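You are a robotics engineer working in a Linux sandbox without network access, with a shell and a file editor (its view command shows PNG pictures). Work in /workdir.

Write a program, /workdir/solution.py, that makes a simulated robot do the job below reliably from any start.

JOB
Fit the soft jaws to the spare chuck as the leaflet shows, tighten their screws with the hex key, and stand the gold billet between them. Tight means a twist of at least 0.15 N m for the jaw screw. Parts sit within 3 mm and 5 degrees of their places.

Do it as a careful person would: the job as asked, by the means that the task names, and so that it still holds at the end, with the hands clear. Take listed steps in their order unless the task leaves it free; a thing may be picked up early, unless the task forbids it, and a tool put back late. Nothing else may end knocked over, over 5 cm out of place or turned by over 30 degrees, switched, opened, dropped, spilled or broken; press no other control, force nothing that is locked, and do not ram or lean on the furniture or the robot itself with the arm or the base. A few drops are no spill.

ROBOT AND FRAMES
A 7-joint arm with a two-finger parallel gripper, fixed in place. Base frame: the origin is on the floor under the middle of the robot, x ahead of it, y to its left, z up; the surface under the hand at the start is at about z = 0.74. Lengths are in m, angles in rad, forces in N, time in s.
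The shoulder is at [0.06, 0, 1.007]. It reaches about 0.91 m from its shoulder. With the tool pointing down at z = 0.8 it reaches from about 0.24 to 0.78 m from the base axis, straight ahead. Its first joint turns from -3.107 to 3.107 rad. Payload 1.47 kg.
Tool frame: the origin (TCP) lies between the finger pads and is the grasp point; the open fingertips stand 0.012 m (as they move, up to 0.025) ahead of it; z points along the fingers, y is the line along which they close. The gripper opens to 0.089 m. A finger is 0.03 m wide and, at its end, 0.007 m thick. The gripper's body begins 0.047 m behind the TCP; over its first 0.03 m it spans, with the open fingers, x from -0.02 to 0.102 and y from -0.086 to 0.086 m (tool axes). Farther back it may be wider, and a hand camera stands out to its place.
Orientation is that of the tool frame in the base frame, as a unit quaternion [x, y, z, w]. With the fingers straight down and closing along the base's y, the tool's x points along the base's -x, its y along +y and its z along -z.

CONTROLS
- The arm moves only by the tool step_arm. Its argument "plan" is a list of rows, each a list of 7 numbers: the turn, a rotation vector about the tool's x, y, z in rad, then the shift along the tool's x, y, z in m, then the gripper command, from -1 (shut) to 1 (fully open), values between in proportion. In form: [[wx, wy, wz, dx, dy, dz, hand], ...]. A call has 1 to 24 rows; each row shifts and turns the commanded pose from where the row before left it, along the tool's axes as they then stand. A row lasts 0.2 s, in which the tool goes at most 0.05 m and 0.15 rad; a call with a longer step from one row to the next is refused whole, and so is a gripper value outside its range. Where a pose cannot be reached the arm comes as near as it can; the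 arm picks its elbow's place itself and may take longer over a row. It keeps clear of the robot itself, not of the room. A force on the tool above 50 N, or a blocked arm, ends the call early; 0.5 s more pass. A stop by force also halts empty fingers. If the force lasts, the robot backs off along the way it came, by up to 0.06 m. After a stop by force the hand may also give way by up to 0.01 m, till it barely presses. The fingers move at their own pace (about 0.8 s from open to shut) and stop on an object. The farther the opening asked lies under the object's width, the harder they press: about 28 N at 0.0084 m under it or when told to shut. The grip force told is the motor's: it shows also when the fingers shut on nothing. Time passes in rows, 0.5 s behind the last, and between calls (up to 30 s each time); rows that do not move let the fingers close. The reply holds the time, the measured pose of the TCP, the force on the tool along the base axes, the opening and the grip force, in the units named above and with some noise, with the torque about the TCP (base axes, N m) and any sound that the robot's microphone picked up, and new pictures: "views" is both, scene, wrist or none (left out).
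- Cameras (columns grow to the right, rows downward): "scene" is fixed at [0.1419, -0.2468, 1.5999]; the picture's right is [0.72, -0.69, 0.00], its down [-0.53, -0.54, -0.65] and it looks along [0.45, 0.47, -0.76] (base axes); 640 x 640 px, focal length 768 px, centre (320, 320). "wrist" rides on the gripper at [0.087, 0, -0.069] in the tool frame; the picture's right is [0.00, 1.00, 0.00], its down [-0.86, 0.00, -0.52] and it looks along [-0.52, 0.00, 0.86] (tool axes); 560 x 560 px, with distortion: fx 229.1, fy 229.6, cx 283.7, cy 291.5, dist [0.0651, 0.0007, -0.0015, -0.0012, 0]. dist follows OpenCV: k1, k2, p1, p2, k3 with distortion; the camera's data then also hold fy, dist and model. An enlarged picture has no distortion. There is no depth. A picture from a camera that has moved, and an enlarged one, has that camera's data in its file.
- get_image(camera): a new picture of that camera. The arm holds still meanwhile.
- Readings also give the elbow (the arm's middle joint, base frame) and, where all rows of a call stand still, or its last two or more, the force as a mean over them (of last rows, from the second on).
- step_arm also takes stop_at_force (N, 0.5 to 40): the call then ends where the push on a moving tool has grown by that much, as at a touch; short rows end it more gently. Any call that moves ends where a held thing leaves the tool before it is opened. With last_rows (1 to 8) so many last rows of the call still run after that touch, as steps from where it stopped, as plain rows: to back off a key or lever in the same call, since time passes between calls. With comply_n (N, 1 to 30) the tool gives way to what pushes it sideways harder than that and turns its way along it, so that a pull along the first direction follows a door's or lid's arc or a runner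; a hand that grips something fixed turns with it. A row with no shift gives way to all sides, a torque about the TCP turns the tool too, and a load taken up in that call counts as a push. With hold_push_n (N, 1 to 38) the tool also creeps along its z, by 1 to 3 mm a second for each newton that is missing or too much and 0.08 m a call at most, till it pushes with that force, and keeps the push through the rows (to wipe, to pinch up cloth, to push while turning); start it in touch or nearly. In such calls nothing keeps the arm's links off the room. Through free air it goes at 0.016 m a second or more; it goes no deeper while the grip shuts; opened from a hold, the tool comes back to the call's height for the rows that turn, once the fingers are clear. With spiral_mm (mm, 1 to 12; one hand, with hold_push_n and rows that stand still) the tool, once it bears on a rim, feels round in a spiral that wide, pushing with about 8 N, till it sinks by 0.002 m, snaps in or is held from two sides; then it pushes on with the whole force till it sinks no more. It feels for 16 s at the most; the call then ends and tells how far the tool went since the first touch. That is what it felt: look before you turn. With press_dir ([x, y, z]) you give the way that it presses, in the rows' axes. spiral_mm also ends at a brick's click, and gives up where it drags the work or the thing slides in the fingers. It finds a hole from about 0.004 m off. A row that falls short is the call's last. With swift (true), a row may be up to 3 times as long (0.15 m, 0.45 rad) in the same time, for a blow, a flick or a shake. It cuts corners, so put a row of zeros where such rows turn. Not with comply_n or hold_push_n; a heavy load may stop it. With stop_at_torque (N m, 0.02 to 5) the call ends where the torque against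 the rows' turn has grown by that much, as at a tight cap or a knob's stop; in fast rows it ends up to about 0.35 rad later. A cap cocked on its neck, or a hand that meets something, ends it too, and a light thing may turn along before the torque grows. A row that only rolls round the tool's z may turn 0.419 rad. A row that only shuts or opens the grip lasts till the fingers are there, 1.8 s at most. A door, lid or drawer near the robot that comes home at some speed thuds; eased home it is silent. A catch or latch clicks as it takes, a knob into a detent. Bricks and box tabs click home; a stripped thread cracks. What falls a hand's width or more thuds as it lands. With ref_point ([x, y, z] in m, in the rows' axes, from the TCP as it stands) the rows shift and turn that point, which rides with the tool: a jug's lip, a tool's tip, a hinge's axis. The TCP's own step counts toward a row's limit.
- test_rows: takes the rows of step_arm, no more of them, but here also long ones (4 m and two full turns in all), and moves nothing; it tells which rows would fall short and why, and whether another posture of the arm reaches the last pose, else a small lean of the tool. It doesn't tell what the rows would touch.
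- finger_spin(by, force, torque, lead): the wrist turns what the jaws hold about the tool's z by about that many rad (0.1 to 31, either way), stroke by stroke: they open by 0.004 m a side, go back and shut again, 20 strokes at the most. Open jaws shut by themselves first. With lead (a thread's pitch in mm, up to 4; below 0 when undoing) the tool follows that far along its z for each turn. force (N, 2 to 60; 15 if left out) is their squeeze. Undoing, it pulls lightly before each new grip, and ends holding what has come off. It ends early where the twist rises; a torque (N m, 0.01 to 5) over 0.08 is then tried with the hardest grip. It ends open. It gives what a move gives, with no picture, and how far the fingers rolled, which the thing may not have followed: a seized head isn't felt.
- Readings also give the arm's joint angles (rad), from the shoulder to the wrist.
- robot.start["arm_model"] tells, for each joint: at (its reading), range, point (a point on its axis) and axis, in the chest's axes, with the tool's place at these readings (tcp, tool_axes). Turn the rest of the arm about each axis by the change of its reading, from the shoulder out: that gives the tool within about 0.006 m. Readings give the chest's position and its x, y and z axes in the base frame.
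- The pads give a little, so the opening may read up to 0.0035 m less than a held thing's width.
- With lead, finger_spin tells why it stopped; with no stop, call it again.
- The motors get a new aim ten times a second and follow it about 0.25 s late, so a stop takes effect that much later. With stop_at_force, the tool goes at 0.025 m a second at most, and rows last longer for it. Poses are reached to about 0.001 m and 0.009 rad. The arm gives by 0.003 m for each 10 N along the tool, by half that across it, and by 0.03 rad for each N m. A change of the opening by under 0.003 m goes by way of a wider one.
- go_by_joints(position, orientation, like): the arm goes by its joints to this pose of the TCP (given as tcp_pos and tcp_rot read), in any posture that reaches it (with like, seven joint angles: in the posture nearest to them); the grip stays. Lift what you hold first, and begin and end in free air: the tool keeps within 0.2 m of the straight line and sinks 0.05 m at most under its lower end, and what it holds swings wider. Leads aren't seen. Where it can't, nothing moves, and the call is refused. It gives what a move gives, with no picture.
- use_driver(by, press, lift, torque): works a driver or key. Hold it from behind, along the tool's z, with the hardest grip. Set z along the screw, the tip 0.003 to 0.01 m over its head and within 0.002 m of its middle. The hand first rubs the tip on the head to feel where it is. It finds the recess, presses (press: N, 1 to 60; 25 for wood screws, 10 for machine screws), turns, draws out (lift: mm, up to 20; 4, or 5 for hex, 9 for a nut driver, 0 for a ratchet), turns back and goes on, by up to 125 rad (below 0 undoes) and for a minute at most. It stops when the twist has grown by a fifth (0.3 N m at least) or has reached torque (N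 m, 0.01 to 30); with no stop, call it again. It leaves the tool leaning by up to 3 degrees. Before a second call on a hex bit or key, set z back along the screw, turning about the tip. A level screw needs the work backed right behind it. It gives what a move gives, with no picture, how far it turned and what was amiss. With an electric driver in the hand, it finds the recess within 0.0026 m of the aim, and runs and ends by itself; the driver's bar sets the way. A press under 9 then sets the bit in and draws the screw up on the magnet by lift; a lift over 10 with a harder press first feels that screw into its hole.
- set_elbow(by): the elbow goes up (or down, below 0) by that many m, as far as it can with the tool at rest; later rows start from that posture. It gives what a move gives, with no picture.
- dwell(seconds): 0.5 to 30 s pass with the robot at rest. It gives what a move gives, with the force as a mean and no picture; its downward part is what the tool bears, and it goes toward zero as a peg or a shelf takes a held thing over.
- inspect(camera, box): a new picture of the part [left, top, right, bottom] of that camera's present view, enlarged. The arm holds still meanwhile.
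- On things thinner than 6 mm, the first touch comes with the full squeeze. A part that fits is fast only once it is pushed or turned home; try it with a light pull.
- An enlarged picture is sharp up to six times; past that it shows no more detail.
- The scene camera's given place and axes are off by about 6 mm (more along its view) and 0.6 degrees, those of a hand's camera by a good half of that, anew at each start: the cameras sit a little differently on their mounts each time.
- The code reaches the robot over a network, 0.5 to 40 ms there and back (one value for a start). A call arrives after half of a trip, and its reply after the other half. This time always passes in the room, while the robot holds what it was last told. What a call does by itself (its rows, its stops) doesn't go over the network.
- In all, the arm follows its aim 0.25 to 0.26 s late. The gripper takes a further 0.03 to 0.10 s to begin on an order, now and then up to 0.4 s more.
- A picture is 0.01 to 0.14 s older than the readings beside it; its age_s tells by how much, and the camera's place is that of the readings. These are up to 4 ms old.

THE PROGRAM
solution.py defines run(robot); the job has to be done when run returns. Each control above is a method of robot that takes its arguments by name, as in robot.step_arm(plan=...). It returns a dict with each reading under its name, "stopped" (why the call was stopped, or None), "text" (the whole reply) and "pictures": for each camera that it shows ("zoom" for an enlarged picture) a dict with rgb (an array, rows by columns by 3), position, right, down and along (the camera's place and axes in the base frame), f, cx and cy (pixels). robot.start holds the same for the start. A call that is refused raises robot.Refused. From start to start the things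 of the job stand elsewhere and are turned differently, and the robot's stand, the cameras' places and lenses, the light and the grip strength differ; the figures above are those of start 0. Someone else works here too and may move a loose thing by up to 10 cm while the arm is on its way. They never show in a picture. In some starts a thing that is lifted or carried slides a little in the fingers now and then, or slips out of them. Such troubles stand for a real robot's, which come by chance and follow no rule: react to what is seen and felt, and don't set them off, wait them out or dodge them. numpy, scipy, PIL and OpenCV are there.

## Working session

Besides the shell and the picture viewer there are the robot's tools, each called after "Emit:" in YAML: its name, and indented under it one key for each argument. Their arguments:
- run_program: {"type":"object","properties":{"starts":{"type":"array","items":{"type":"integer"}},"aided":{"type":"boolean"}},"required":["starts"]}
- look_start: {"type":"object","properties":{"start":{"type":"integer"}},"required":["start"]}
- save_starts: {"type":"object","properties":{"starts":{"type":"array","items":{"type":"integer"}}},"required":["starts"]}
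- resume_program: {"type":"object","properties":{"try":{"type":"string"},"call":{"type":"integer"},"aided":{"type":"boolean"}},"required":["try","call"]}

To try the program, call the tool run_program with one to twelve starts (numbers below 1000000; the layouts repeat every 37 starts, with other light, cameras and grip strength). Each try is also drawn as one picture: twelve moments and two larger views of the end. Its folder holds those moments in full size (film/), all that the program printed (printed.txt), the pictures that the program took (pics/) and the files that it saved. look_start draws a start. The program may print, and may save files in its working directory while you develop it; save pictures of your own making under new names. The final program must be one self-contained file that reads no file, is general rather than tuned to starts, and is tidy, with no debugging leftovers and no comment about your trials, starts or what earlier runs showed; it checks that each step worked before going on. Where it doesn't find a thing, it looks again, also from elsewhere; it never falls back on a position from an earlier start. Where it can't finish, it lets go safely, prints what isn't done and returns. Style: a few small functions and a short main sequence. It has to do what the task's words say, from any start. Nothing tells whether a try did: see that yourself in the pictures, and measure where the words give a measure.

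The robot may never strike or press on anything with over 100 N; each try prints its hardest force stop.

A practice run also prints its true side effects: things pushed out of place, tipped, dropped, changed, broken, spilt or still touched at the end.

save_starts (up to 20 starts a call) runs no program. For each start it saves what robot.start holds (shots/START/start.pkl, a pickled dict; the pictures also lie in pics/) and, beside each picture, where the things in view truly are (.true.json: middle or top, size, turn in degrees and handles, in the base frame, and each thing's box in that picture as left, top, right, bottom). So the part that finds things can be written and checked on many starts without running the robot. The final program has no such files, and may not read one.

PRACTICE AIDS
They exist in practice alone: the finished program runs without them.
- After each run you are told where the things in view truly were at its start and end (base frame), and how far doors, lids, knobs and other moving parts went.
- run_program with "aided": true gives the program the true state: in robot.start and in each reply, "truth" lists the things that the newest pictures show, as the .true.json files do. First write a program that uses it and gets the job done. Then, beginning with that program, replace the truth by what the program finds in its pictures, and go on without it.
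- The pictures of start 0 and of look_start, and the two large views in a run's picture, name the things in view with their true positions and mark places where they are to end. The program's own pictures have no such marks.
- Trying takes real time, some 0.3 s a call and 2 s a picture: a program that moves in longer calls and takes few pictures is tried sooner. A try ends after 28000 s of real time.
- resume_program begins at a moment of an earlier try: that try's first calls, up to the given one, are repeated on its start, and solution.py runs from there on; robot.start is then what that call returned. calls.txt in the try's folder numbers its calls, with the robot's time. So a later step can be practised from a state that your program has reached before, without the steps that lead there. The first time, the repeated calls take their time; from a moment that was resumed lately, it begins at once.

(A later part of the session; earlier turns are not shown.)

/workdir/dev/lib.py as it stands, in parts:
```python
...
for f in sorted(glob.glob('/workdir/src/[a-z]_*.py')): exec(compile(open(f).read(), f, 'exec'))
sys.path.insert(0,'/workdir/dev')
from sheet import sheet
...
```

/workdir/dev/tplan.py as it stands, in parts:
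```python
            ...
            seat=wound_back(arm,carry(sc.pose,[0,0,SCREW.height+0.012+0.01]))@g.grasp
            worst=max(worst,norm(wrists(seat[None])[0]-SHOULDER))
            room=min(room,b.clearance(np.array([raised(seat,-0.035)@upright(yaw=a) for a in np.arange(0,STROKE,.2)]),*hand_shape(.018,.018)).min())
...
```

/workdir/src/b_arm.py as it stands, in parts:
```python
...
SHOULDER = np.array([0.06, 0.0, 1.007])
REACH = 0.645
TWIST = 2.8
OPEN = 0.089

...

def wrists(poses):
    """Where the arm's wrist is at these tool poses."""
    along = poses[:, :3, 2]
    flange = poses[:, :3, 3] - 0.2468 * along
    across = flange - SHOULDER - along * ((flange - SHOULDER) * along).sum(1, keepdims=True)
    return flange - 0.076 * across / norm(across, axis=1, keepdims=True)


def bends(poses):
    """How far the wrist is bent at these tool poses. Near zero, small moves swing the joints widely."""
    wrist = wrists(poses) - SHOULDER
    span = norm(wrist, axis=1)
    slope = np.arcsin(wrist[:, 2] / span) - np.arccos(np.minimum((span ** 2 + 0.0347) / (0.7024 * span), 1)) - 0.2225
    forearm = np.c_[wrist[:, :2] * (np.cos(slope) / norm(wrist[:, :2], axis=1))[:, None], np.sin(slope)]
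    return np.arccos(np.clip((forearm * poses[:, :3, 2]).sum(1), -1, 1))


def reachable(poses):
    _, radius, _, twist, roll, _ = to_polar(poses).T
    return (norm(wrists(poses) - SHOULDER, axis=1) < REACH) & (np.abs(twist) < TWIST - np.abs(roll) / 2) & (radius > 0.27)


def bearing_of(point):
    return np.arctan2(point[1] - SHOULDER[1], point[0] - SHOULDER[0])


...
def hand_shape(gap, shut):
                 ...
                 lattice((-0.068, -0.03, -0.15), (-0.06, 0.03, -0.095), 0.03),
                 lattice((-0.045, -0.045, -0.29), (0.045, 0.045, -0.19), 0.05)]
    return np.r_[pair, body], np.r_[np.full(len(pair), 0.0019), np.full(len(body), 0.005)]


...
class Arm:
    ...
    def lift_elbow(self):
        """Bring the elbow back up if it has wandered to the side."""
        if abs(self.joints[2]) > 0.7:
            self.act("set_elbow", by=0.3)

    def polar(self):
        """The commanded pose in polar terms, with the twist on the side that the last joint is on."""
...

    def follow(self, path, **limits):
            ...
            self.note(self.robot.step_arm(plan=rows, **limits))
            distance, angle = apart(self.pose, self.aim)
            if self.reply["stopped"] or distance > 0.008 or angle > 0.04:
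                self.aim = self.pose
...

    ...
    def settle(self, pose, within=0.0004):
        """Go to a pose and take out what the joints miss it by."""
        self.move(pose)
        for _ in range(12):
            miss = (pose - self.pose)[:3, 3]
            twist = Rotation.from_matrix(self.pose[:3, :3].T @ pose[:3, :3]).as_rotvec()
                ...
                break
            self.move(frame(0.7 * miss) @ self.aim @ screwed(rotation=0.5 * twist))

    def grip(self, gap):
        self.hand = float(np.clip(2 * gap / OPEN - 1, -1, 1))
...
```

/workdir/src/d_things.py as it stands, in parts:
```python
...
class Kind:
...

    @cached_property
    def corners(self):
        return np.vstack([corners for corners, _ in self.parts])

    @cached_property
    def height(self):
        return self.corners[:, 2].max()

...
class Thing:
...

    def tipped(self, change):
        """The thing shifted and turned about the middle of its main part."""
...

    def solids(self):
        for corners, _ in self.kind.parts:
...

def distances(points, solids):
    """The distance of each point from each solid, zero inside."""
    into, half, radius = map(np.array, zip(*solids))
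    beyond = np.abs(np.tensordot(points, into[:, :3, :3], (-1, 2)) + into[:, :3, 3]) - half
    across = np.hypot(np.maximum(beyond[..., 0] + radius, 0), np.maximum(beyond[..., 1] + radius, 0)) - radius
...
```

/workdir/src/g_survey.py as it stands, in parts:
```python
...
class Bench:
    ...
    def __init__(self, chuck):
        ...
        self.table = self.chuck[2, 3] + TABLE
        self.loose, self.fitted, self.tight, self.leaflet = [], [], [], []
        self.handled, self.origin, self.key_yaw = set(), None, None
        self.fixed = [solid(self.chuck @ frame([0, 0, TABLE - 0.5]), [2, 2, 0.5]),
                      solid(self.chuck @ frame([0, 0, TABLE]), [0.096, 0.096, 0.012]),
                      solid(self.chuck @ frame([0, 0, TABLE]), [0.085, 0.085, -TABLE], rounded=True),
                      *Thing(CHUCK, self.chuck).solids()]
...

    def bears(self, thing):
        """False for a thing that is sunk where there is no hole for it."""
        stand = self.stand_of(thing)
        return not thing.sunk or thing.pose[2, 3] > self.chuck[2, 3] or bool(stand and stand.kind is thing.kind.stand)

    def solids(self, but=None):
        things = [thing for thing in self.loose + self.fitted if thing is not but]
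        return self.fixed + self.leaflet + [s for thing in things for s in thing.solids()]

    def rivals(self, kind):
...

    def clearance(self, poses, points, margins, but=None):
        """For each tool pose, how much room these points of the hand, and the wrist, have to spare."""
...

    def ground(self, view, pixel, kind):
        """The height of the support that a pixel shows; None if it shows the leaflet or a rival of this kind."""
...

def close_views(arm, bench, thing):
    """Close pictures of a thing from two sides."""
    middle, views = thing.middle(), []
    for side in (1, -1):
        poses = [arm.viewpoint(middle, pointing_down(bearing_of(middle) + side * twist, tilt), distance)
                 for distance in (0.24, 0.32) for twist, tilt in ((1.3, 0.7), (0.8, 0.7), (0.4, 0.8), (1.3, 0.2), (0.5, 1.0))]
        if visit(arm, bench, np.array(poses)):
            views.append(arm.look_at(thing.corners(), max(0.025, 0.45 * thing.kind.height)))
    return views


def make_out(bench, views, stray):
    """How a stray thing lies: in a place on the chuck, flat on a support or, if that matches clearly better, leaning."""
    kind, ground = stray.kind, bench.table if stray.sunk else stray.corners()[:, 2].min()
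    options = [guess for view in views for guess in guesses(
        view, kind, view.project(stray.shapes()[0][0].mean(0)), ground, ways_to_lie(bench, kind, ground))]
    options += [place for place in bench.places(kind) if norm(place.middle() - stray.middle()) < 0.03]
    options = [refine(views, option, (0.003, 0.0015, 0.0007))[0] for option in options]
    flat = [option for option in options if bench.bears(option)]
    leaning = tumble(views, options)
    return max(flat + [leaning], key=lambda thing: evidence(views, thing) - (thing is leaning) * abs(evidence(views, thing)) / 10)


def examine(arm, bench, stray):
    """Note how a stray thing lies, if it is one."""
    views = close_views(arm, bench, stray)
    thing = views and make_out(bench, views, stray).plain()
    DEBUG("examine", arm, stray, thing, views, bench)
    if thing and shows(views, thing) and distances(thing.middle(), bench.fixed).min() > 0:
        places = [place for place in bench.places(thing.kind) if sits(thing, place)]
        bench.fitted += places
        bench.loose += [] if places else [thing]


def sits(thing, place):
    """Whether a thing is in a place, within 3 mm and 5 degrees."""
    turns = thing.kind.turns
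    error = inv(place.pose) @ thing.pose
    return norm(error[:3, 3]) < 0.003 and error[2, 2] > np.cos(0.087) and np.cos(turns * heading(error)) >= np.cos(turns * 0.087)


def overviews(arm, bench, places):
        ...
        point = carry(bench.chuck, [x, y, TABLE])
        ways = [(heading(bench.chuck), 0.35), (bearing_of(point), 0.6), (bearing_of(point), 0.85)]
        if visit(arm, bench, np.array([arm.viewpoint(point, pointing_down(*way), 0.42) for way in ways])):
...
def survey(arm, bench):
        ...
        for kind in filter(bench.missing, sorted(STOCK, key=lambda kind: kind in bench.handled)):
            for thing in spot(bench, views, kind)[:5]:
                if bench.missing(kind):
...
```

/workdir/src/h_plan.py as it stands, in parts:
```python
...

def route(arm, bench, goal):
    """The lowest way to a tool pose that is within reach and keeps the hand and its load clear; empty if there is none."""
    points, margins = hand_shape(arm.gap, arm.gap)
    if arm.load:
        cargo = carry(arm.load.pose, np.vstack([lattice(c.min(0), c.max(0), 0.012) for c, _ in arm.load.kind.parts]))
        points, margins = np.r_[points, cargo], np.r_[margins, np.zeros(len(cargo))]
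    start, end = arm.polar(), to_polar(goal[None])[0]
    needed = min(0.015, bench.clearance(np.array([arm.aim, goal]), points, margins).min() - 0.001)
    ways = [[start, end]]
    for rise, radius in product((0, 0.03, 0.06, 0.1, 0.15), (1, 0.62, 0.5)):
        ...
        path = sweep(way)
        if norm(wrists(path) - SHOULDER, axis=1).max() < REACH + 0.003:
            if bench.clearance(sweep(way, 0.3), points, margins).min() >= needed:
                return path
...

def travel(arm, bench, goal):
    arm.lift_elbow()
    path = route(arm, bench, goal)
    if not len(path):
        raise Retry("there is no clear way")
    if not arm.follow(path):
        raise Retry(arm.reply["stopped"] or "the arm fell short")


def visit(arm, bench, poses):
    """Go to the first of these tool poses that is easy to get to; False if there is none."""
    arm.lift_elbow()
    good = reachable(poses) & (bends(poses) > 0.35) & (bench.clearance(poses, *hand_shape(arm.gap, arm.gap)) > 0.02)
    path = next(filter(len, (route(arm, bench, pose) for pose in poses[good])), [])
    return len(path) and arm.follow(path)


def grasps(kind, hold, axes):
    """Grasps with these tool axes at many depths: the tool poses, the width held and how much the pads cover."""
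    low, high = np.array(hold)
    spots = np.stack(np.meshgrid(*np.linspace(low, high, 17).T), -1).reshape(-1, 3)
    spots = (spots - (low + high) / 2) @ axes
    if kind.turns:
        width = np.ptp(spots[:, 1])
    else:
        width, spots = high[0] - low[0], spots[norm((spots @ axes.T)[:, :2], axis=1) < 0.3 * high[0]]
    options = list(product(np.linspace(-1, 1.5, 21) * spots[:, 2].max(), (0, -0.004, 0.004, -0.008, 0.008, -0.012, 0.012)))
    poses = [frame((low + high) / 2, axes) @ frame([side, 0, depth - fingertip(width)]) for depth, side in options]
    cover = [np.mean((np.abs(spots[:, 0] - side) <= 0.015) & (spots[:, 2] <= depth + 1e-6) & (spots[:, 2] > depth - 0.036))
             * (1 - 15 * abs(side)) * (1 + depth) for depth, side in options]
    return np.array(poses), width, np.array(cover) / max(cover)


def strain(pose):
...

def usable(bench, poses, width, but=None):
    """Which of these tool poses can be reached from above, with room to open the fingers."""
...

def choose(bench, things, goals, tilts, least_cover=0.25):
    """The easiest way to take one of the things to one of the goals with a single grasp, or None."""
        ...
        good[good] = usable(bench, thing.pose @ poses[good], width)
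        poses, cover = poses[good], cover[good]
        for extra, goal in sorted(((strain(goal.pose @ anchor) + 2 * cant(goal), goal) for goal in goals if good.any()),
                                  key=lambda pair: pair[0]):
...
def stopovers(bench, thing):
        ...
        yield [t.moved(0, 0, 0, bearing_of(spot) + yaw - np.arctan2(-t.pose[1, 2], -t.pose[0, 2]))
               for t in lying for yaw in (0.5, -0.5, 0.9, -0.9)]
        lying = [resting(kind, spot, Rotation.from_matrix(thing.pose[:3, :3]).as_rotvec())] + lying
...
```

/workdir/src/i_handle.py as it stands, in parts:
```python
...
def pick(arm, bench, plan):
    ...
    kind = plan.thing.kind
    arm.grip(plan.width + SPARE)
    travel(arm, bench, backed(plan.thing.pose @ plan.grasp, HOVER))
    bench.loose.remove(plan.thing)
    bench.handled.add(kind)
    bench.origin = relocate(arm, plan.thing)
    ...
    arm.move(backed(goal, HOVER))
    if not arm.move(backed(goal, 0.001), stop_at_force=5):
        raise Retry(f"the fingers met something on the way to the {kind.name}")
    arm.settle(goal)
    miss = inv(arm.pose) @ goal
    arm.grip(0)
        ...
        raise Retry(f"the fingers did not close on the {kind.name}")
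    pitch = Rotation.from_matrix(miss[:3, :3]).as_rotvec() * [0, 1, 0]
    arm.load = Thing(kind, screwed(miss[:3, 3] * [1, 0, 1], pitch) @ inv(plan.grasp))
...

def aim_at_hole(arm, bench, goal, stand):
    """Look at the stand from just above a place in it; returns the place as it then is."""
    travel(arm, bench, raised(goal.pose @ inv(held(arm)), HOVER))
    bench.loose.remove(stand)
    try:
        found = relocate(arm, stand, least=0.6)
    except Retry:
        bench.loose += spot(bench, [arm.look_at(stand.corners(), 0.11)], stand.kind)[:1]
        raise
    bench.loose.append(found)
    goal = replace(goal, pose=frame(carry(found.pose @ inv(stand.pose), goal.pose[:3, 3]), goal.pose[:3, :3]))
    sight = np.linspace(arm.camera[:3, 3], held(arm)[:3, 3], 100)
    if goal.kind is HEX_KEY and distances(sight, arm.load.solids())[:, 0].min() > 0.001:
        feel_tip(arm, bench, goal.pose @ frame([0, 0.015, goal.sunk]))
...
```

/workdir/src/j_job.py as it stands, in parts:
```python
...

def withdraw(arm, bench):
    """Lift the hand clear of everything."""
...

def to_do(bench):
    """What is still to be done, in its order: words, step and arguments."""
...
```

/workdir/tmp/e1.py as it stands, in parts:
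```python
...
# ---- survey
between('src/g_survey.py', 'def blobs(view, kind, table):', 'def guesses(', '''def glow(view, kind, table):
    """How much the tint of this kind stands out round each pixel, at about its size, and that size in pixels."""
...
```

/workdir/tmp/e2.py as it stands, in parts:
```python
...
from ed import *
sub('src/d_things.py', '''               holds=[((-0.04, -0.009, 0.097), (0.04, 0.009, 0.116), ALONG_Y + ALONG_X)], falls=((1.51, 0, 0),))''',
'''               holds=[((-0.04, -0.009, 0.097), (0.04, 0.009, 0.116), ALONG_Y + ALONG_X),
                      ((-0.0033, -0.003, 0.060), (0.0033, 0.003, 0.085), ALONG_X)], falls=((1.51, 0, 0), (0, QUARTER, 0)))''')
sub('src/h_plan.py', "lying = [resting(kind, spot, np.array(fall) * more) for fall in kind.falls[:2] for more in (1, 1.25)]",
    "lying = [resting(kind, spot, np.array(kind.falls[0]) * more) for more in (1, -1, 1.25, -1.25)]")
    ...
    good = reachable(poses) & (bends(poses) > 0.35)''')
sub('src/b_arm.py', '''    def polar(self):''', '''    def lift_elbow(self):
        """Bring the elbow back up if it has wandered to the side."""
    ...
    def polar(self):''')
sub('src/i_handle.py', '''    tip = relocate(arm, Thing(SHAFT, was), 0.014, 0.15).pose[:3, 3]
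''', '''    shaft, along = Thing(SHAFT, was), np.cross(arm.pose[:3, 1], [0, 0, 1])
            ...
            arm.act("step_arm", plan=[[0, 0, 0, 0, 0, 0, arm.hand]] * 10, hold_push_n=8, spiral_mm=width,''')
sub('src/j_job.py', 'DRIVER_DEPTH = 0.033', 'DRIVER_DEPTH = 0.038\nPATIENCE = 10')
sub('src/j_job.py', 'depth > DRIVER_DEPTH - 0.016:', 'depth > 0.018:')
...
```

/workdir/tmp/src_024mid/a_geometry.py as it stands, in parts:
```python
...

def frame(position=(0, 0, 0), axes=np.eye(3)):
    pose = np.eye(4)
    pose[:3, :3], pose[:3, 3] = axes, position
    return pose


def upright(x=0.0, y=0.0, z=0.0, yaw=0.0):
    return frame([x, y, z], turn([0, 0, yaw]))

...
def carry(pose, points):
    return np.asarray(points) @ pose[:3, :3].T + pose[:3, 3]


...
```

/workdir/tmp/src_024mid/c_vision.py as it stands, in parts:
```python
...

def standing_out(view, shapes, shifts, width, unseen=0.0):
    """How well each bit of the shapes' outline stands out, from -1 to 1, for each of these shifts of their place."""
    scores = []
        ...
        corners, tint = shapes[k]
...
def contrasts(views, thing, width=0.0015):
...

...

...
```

```bash
cd /workdir && cat > tmp/e3.py <<'EOF'
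import sys; sys.path.insert(0,'/workdir/dev')
from ed import *
# ---- geometry
between('src/a_geometry.py', 'def frame(', 'def upright(', '''def frame(position=(0, 0, 0), axes=np.eye(3)):
    """A pose, or a stack of poses for a stack of positions."""
    pose = np.tile(np.eye(4), np.shape(position)[:-1] + (1, 1))
    pose[..., :3, :3], pose[..., :3, 3] = axes, position
    return pose


''')
sub('src/a_geometry.py', '''    return np.asarray(points) @ pose[:3, :3].T + pose[:3, 3]
''', '''    """Points in a pose's frame, in the outer frame; for a stack of poses, a stack of them."""
    return np.asarray(points) @ np.swapaxes(pose[..., :3, :3], -1, -2) + (pose[:3, 3] if pose.ndim == 2 else pose[:, None, :3, 3])
''')
# ---- arm
between('src/b_arm.py', 'def wrists(', 'def bearing_of(', '''def wrists(poses):
    """Where the arm's wrist is at these tool poses, as seen from the shoulder."""
    along = poses[:, :3, 2]
    flange = poses[:, :3, 3] - FLANGE * along - SHOULDER
    across = flange - along * (flange * along).sum(1, keepdims=True)
    return flange - 0.076 * across / norm(across, axis=1, keepdims=True)


def bends(poses):
    """How far the tool points under the line of the forearm. Near zero, small moves swing the joints widely."""
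    wrist = wrists(poses)
    span = norm(wrist, axis=1)
    slope = np.arcsin(wrist[:, 2] / span) - np.arccos(np.minimum((span ** 2 + 0.0347) / (0.7024 * span), 1)) - 0.2225
    outward = (poses[:, :2, 2] * wrist[:, :2]).sum(1) / norm(wrist[:, :2], axis=1)
    return slope - np.arctan2(poses[:, 2, 2], outward)


def reachable(poses):
    _, radius, _, twist, roll, _ = to_polar(poses).T
    return ((norm(wrists(poses), axis=1) < REACH) & (radius > 0.22) & (bends(poses) > 0.15)
            & (np.abs(twist) < TWIST - np.abs(roll) / 2))


''')
sub('src/b_arm.py', 'REACH = 0.645\n', 'REACH = 0.645\nFLANGE = 0.2468\n')
sub('src/b_arm.py', '''                 lattice((-0.045, -0.045, -0.29), (0.045, 0.045, -0.19), 0.05)]
    return np.r_[pair, body], np.r_[np.full(len(pair), 0.0019), np.full(len(body), 0.005)]''',
'''                 lattice((-0.045, -0.045, -0.24), (0.045, 0.045, -0.19), 0.05)]
    return np.r_[pair, body, [[0, 0, -FLANGE]]], np.r_[np.full(len(pair), 0.0019), np.full(len(body), 0.005), 0.115]''')
sub('src/b_arm.py', '''    def polar(self):''', '''    def askew(self):
        """Whether the joints have wandered far from the plain elbow-up posture."""
        return abs(self.joints[2]) > 1.0 or abs(self.joints[4]) > 2.0 or self.joints[5] < 0

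    def polar(self):''')
sub('src/b_arm.py', "if abs(self.joints[2]) > 0.7:", "if abs(self.joints[2]) > 0.6:")
sub('src/b_arm.py', '''            distance, angle = apart(self.pose, self.aim)
            if self.reply["stopped"] or distance > 0.008 or angle > 0.04:''', '''            if self.reply["stopped"] or "out of reach" in self.reply["text"] or apart(self.pose, self.aim)[0] > 0.03:''')
sub('src/b_arm.py', '''        """Go to a pose and take out what the joints miss it by."""
        self.move(pose)
        for _ in range(12):
''', '''        """Go to a pose and take out what the joints miss it by; False if the tool bears on something."""
        self.move(pose)
        for _ in range(12):
            if norm(self.reply["contact_force"]) > 7:
                return False
''')
sub('src/b_arm.py', '''            self.move(frame(0.7 * miss) @ self.aim @ screwed(rotation=0.5 * twist))
''', '''            self.move(frame(0.7 * miss) @ self.aim @ screwed(rotation=0.5 * twist))
        return True
''')
sub('src/f_find.py', '    if abs(arm.joints[2]) > 0.5:', '    if abs(arm.joints[2]) > 0.5 or arm.askew():')
# ---- vision
sub('src/c_vision.py', '''def standing_out(view, shapes, shifts, width, unseen=0.0):
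    """How well each bit of the shapes' outline stands out, from -1 to 1, for each of these shifts of their place."""''',
'''def standing_out(view, shapes, width, moves=np.eye(4)[None], unseen=0.0):
    """How well each bit of the shapes' outline stands out, from -1 to 1, after each of these small moves."""''')
sub('src/c_vision.py', "pixels = view.project(blend @ corners + shifts[:, None])", "pixels = view.project(carry(moves, blend @ corners))")
sub('src/c_vision.py', "standing_out(view, thing.shapes(), np.zeros((1, 3)), width).mean()", "standing_out(view, thing.shapes(), width).mean()")
sub('src/c_vision.py', "standing_out(view, thing.shapes(), shifts, width, 0.4)", "standing_out(view, thing.shapes(), width, frame(shifts), 0.4)")
between('src/c_vision.py', 'def evidence(', None, '''def evidence(views, thing, width=0.0007, moves=np.eye(4)[None]):
    """How much more of a thing's outline stands out in these views than not, after each of these small moves."""
    shapes = thing.shapes()
    return sum((standing_out(view, shapes, width, moves, 0.25) - 0.35).sum(1) for view in views)


def tumble(views, things):
    """The best match in any pose, bred from these rough ones by ever smaller chance changes."""
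    chance, size = np.random.default_rng(0), np.ptp(things[0].kind.corners, axis=0).max()
    for scale in np.geomspace(1, 0.08, 12):
        spread, width = scale * np.array([0.008] * 3 + [np.clip(0.02 / size, 0.25, 0.5)] * 3), max(0.003 * scale, 0.0007)
        for thing in things[:]:
            moves = thing.tips(chance.normal(0, spread, (200, 6)))
            things = things + [Thing(thing.kind, move @ thing.pose) for move in moves[evidence(views, thing, width, moves).argsort()[-2:]]]
        things = sorted(things, key=lambda thing: -evidence(views, thing, width)[0])[:8]

    def tipped(change):
        return Thing(things[0].kind, things[0].tips(change[None])[0] @ things[0].pose)

    return tipped(fit(views, lambda x: tipped(x).shapes(), [0.003] * 3 + [0.1] * 3, (0.0015, 0.0007))[0])


''')
between('src/d_things.py', '    def tipped(self, change):', '    def solids(self):', '''    def tips(self, changes):
        """The moves that shift and turn the thing so about the middle of its main part."""
        pivot = carry(self.pose, self.kind.parts[0][0].mean(0))
        return screwed(pivot + changes[:, :3], changes[:, 3:]) @ frame(-pivot)

''')
sub('src/d_things.py', '''def distances(points, solids):
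    """The distance of each point from each solid, zero inside."""
    into, half, radius = map(np.array, zip(*solids))
''', '''def distances(points, solids, slack=0.0):
    """The distance of each point from each solid, zero inside; the solids count as wider by the slack."""
    into, half, radius = map(np.array, zip(*solids))
    half, radius = half + slack * norm(into[:, :3, :2], axis=2), radius + slack * (radius > 0)
''')
# ---- bench
sub('src/g_survey.py', '''                      solid(self.chuck @ frame([0, 0, TABLE]), [0.096, 0.096, 0.012]),
''', '''                      solid(self.chuck @ frame([0, 0, TABLE]), [0.091, 0.104, 0.013]),
                      *[solid(self.chuck @ frame([x, y, TABLE]), [0.008, 0.008, 0.020], rounded=True)
                        for x in (-0.076, 0.076) for y in (-0.088, 0.088)],
''')
sub('src/g_survey.py', "self.loose, self.fitted, self.tight, self.leaflet = [], [], [], []", "self.loose, self.fitted, self.tight, self.leaflet, self.snags = [], [], [], [], []")
between('src/g_survey.py', '    def clearance(self', '    def ground(self', '''    def clearance(self, poses, points, margins, but=None, slack=0.0):
        """For each tool pose, how much room these points of the hand have to spare, up to 0.03 m."""
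        solids, placed = self.solids(but), carry(poses, points)
        reach = norm(placed - placed.mean(0), axis=2).max(0) + margins + 0.03
        near = distances(placed.mean(0), solids, slack) < reach[:, None]
        solids = solids[:1] + [solids[k] for k in np.flatnonzero(near.any(0))]
        room = distances(placed[:, near.any(1)], solids, slack).min(2) - margins[near.any(1)]
        return room.min(1, initial=0.03)

''')
between('src/g_survey.py', 'def close_views(', 'def sits(', '''def close_views(arm, bench, thing):
    """Close pictures of a thing from two sides, with a free line of sight as far as there is one."""
    def hidden(pose):
        eye = carry(pose, arm.camera[:3, 3])
        return distances(np.linspace(eye, middle + 0.1 * (eye - middle), 50), bench.solids()).min() < 0.004

    middle, views = thing.middle(), []
    for side in (1, -1):
        poses = [arm.viewpoint(middle, pointing_down(bearing_of(middle) + side * twist, tilt), distance)
                 for twist, tilt in ((1.4, 0.7), (0.8, 0.7), (2.0, 0.6), (1.4, 0.45), (0.4, 0.8), (0.5, 1.0), (0.7, -0.2))
                 for distance in (0.24, 0.32)]
        if visit(arm, bench, np.array(sorted(poses, key=hidden))):
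            views.append(arm.look_at(thing.corners(), max(0.025, 0.45 * thing.kind.height)))
    return views


def make_out(bench, views, stray):
    """How a stray thing lies: in a place on the chuck, flat on a support or, if that matches clearly better, leaning."""
    kind, ground = stray.kind, bench.table if stray.sunk else stray.corners()[:, 2].min()
    options = [guess for view in views for guess in guesses(
        view, kind, view.project(stray.shapes()[0][0].mean(0)), ground, ways_to_lie(bench, kind, ground))]
    options += [place for place in bench.places(kind) if norm(place.middle() - stray.middle()) < 0.03]
    options = [refine(views, option, (0.003, 0.0015, 0.0007))[0] for option in options]
    leaning = tumble(views, options)
    leaning = leaning.moved(0, 0, max(bench.table - leaning.corners()[:, 2].min(), 0))
    return max(filter(bench.bears, options + [leaning]), default=None,
               key=lambda thing: evidence(views, thing)[0] * (0.75 if thing is leaning else 1))


def examine(arm, bench, stray):
    """Note how a stray thing lies, if it is one."""
    views = close_views(arm, bench, stray)
    thing = views and make_out(bench, views, stray)
    DEBUG("examine", arm, stray, thing, views, bench)
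    if thing and contrasts(views, thing).mean() > 0.6:
        places = [place for place in bench.places(thing.kind) if sits(thing.plain(), place)]
        bench.fitted += places
        bench.loose += [] if places else [thing.plain()]


''')
between('src/g_survey.py', '    def bears(self', '    def solids(self', '''    def bears(self, thing):
        """Whether a thing can rest like this: in a hole that takes it, or on something but not in it."""
        if thing.sunk:
            stand = self.stand_of(thing)
            return thing.pose[2, 3] > self.chuck[2, 3] or bool(stand and stand.kind is thing.kind.stand)
        skin = carry(thing.pose, thing.kind.skin)
        return distances(skin, self.solids()).min() < 0.005 and distances(thing.middle(), self.fixed).min() > 0

''')
sub('src/d_things.py', '''    @cached_property
    def height(self):''', '''    @cached_property
    def skin(self):
        return np.vstack([lattice(corners.min(0), corners.max(0), 0.012) for corners, _ in self.parts])

    @cached_property
    def height(self):''')
sub('src/g_survey.py', "ways = [(heading(bench.chuck), 0.35), (bearing_of(point), 0.6), (bearing_of(point), 0.85)]",
    "ways = [(heading(bench.chuck), 0.35), *[(bearing_of(point), tilt) for tilt in (0.6, 0.85, 0, -0.3)]]")
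sub('src/g_survey.py', "            for thing in spot(bench, views, kind)[:5]:", "            dropped_in = [place for place in bench.places(kind) if kind in bench.handled and shows(views, place, 0.1)]\n            for thing in dropped_in + spot(bench, views, kind)[:4]:")
# ---- planning
sub('src/h_plan.py', '''def route(arm, bench, goal):
    """The lowest way to a tool pose that is within reach and keeps the hand and its load clear; empty if there is none."""
    points, margins = hand_shape(arm.gap, arm.gap)
    if arm.load:
        cargo = carry(arm.load.pose, np.vstack([lattice(c.min(0), c.max(0), 0.012) for c, _ in arm.load.kind.parts]))
        points, margins = np.r_[points, cargo], np.r_[margins, np.zeros(len(cargo))]
    start, end = arm.polar(), to_polar(goal[None])[0]
    needed = min(0.015, bench.clearance(np.array([arm.aim, goal]), points, margins).min() - 0.001)
''', '''def laden(arm):
    """Points on the hand and its load, and how far each is to stay from other things."""
    points, margins = hand_shape(arm.gap, arm.gap)
    cargo = carry(arm.load.pose, arm.load.kind.skin) if arm.load else points[:0]
    return np.r_[points, cargo], np.r_[margins, np.zeros(len(cargo))]


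def route(arm, bench, goal):
    """The lowest way to a tool pose that is within reach and keeps the hand and its load clear; empty if there is none."""
    start, end, ends = arm.polar(), to_polar(goal[None])[0], np.array([arm.aim, goal])
    needed = min(0.015, bench.clearance(ends, *laden(arm)).min() - 0.001)
''')
sub('src/h_plan.py', '''        if norm(wrists(path) - SHOULDER, axis=1).max() < REACH + 0.003:
            if bench.clearance(sweep(way, 0.3), points, margins).min() >= needed:''', '''        if norm(wrists(path), axis=1).max() < REACH + 0.003 and bends(path).min() > min(0.2, bends(ends).min() - 0.1):
            if bench.clearance(sweep(way, 0.3), *laden(arm)).min() >= needed:''')
between('src/h_plan.py', 'def travel(', 'def grasps(', '''def travel(arm, bench, goal):
    """Go to a tool pose; where the tool leans, the elbow is lifted now and then on the way."""
    arm.lift_elbow()
    path = route(arm, bench, goal)
    if not len(path):
        raise Retry("there is no clear way")
    count = 8 if path[:, 2, 2].max() > -0.9 else 24
    for first in range(0, len(path), count):
        if not arm.follow(path[first:first + count]):
            raise Retry(arm.reply["stopped"] or "the arm fell short")
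        arm.lift_elbow()


def withdraw(arm, bench):
    """Lift the hand clear of everything."""
    arm.move(raised(arm.aim, 0.03), 0.012)
    with suppress(Retry):
        travel(arm, bench, from_polar([heading(bench.chuck), 0.42, 1.1, 0, 0, 0]))
    tidy_posture(arm, heading(bench.chuck))


def visit(arm, bench, poses):
    """Go to the first of these tool poses that is easy to get to; False if there is none."""
    if arm.askew() and not arm.load:
        withdraw(arm, bench)
    for pose in poses[reachable(poses) & (bends(poses) > 0.3) & (bench.clearance(poses, *laden(arm)) > 0.015)][:3]:
        with suppress(Retry):
            travel(arm, bench, pose)
            return True
    return False


''')
between('src/j_job.py', 'def withdraw(', 'def to_do(', '')
sub('src/b_arm.py', '''            self.act("set_elbow", by=0.3)
''', '''            aim, sag = self.aim, self.aim @ inv(self.pose)
            self.act("set_elbow", by=0.3)
''') if False else None
between('src/h_plan.py', 'def usable(', 'def choose(', '''def usable(bench, poses, width, but=None, slack=0.0):
    """Which of these tool poses can be reached from above, with room to open the fingers, and have not failed before."""
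    good = reachable(poses) & reachable(frame([0, 0, HOVER]) @ poses)
    for snag in bench.snags:
        good &= (norm((poses - snag)[:, :3, 3], axis=1) > 0.012) | (norm((poses - snag)[:, :3, :3], axis=(1, 2)) > 0.2)
    if good.any():
        good[good] = bench.clearance(poses[good], *hand_shape(min(width + SPARE, OPEN), width), but, slack) > 0
    return good


''')
sub('src/h_plan.py', '''        poses, cover = poses[good], cover[good]
''', '''        poses = poses[good]
        cover = cover[good] * np.where(usable(bench, thing.pose @ poses, width, thing, 0.003), 1, 0.3) if good.any() else []
''')
sub('src/h_plan.py', "for yaw in (0.5, -0.5, 0.9, -0.9)]", "for yaw in (0.9, -0.9, 1.3, -1.3)]")
# ---- handling
sub('src/i_handle.py', '''    arm.grip(plan.width + SPARE)
    travel(''', '''    arm.grip(plan.width + SPARE)
    if arm.askew():
        withdraw(arm, bench)
    travel(''')
sub('src/i_handle.py', '''    if not arm.move(backed(goal, 0.001), stop_at_force=5):
        raise Retry(f"the fingers met something on the way to the {kind.name}")
    arm.settle(goal)
''', '''    bench.snags.append(goal)
    if not arm.move(backed(goal, 0.001), stop_at_force=5) or not arm.settle(goal):
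        raise Retry(f"the fingers met something on the way to the {kind.name}")
''')
sub('src/i_handle.py', '''    pitch = Rotation.from_matrix(miss''', '''    bench.snags.pop()
    pitch = Rotation.from_matrix(miss''')
between('src/i_handle.py', 'def aim_at_hole(', '    goal = replace(goal, pose=frame(carry(', '''def aim_at_hole(arm, bench, goal, stand):
    """Look past the load at the stand of a place; returns the place as it then is."""
    axes = (goal.pose @ inv(held(arm)))[:3, :3]
    if not visit(arm, bench, np.array([arm.viewpoint(stand.middle(), axes, d) for d in np.arange(0.18, 0.4, 0.02)])):
        travel(arm, bench, raised(goal.pose @ inv(held(arm)), HOVER))
    bench.loose.remove(stand)
    try:
        found = relocate(arm, stand, least=0.6)
    except Retry:
        bench.loose += spot(bench, [arm.look_at(stand.corners(), 0.11)], stand.kind)[:1]
        raise
    bench.loose.append(found)
''')
sub('dev/tplan.py', "norm(wrists(seat[None])[0]-SHOULDER)", "norm(wrists(seat[None])[0])")
EOF
python3 tmp/e3.py && dev/build.sh && cat > dev/tex.py <<'EOF'
from lib import *
# tex.py run[:n,n] ... : redo the examinations of a run offline
NAMES = {KEY: 'brass drive key', JAW: 'soft jaw', SCREW: 'jaw screw', HEX_KEY: 'red-handled hex key', BILLET: 'anodized setting billet'}
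MID = {KEY: [0, 0, .009], JAW: [.0063, 0, .015], SCREW: [0, 0, .0215], HEX_KEY: [0, 0, .058], BILLET: [0, 0, .03]}
ims=[]
for a in sys.argv[1:]:
    r,*ns=a.split(':'); L=load(r); seen=[]
    for c in cases_of(r):
        if c[0]!='examine': continue
        n=L[c[1][-1]]['n']; stray=unflat(c[2]); kind=stray.kind
        if ns and str(n) not in ns[0].split(',') and kind.name[:3] not in ns[0]: continue
        if any(k is kind and norm(p-stray.middle())<0.012 for k,p in seen): continue
        seen.append((kind,stray.middle()))
        b=undump(c[-2]); views=[View(L[i]['pic'],c[-1]) for i in c[1]]; t=time.time()
        th=make_out(b,views,stray)
        if not th: print(r,n,kind.name,'none'); continue
        T=[t for i in c[1] for t in L[i]['truth'] if t['name']==NAMES[kind]]
        p=carry(th.pose,MID[kind]); tt=min(T,key=lambda t:norm(p-t['centre'])) if T else None
        e=(p-tt['centre'])*1000 if T else np.full(3,999); real=T and min(norm(stray.middle()-t['centre']) for t in T)<0.04
        C=contrasts(views,th); ok=C.mean()>0.6
        flag='' if (ok and norm(e)<2.5) or (not ok and not real) else '<<<'
        if flag or ns or (not ok and C.mean()>0.52) or (ok and C.mean()<0.7): print(r[4:],n,kind.name,'real' if real else 'junk',e.round(),f"tilt {np.degrees(np.arccos(th.pose[2,2])):.0f}/{tt and tt['tilt']} ev {evidence(views,th)[0]:.0f} c{C} {time.time()-t:.0f}s",flag,flush=True)
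        if flag or ns: ims+=[draw(v,th.shapes()) for v in views]
if ims: sheet(ims[:20],'../tmp/a.png',5,256)
EOF
cd dev; (timeout 560 python3 tex.py 028_start3 028_start4 028_start5 026_start11 > ../tmp/o1 2>&1 &  timeout 560 python3 tplan.py 0 1 11 17 23 25 28 30 31 5 3 15 > ../tmp/o2 2>&1; wait); cat ../tmp/o1 ../tmp/o2
```

```text
028_start3 409 screw none
start3 477 screw real [8. 3. 0.] tilt 86/85 ev -7 c[0.4  0.56] 3s <<<
start3 767 hex key real [-0. -2. -3.] tilt 87/90 ev 79 c[0.65 0.87] 6s <<<
start4 768 hex key real [ 1. -1. -3.] tilt 87/90 ev 89 c[0.79 0.95] 7s <<<
026_start11 707 hex key none
026_start11 769 hex key none
026_start11 831 hex key none
0 r0.604: key[S t5/5 w12 d15 c0] sof[S t45/45 w30 d15 c0] wrist 0.610 room 0.030  15s
1 r0.574: wrist 0.581 room 0.030  7s
11 r0.630: hex[S t30/30 w80 d26 c0] wrist 0.636 room 0.030 hex[t30/30 w80 d26 c0]  15s
17 r0.595: key[S t15/15 w12 d12 c0] sof[S t35/35 w30 d18 c0] sof[S t50/50 w67 d16 c0] wrist 0.599 room 0.030  21s
23 r0.594: hex[S t20/20 w18 d29 c0] wrist 0.601 room 0.030  17s
25 r0.563: hex[S t5/5 w80 d25 c0] wrist 0.572 room 0.030 hex[t5/5 w80 d25 c0]  20s
28 r0.581: hex[S t15/15 w80 d28 c0] wrist 0.589 room 0.030 hex[t15/15 w80 d23 c0]  22s
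30 r0.605: sof[S t25/25 w30 d20 c0] hex[S t15/15 w80 d27 c0] wrist 0.610 room 0.030 hex[t15/15 w80 d27 c0]  24s
31 r0.620: sof[S t25/25 w30 d21 c0] hex[S t5/5 w80 d25 c0] wrist 0.624 room 0.030 hex[t5/5 w80 d25 c0]  22s
5 r0.564: wrist 0.573 room 0.030  11s
3 r0.584: wrist 0.592 room 0.030  7s
15 r0.581: hex[S t45/45 w80 d22 c0] wrist 0.590 room 0.030 hex[t45/45 w80 d20 c0]  29s
```

```bash
cd /workdir; ls; ls src dev tmp; wc -l src/*.py; cat dev/build.sh
```

```text
__pycache__
dev
pics
runs
shots
solution.py
src
start0
tmp
dev:
ba0.py
base0.py
base1.py
build.sh
c1.py
dbg.py
e1.py
e2.py
e3.py
ed.py
exp.py
exp1.py
inject.py
lg
lg2
lib.py
meas.py
meas2.py
mk.py
prof.py
sheet.py
show.py
t.py
tex.py
tfall.py
thold.py
tplan.py
tsurvey.py
ttip.py
vis0.py

src:
a_geometry.py
b_arm.py
c_vision.py
d_things.py
f_find.py
g_survey.py
h_plan.py
i_handle.py
j_job.py

tmp:
a.png
b.png
e1.py
e2.py
e3.py
layout0.pkl
layout1.pkl
layout10.pkl
layout11.pkl
layout12.pkl
layout13.pkl
layout14.pkl
layout15.pkl
layout16.pkl
layout17.pkl
layout18.pkl
layout19.pkl
layout2.pkl
layout20.pkl
layout21.pkl
layout22.pkl
layout23.pkl
layout24.pkl
layout25.pkl
layout26.pkl
layout27.pkl
layout28.pkl
layout29.pkl
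layout3.pkl
layout30.pkl
layout31.pkl
layout32.pkl
layout33.pkl
layout34.pkl
layout35.pkl
layout36.pkl
layout4.pkl
layout5.pkl
layout6.pkl
layout7.pkl
layout8.pkl
layout9.pkl
o1
o2
p1.txt
p2.txt
scenes0.png
scenes1.png
scenes2.png
src_021
src_024mid
tsurvey.txt
   85 src/a_geometry.py
  188 src/b_arm.py
  174 src/c_vision.py
  159 src/d_things.py
   82 src/f_find.py
  232 src/g_survey.py
  189 src/h_plan.py
  178 src/i_handle.py
  122 src/j_job.py
 1409 total
#!/bin/bash
cd /workdir
cat src/[a-z]_*.py dev/dbg.py "${1:-dev/exp.py}" > solution.py && python3 -m py_compile solution.py
```

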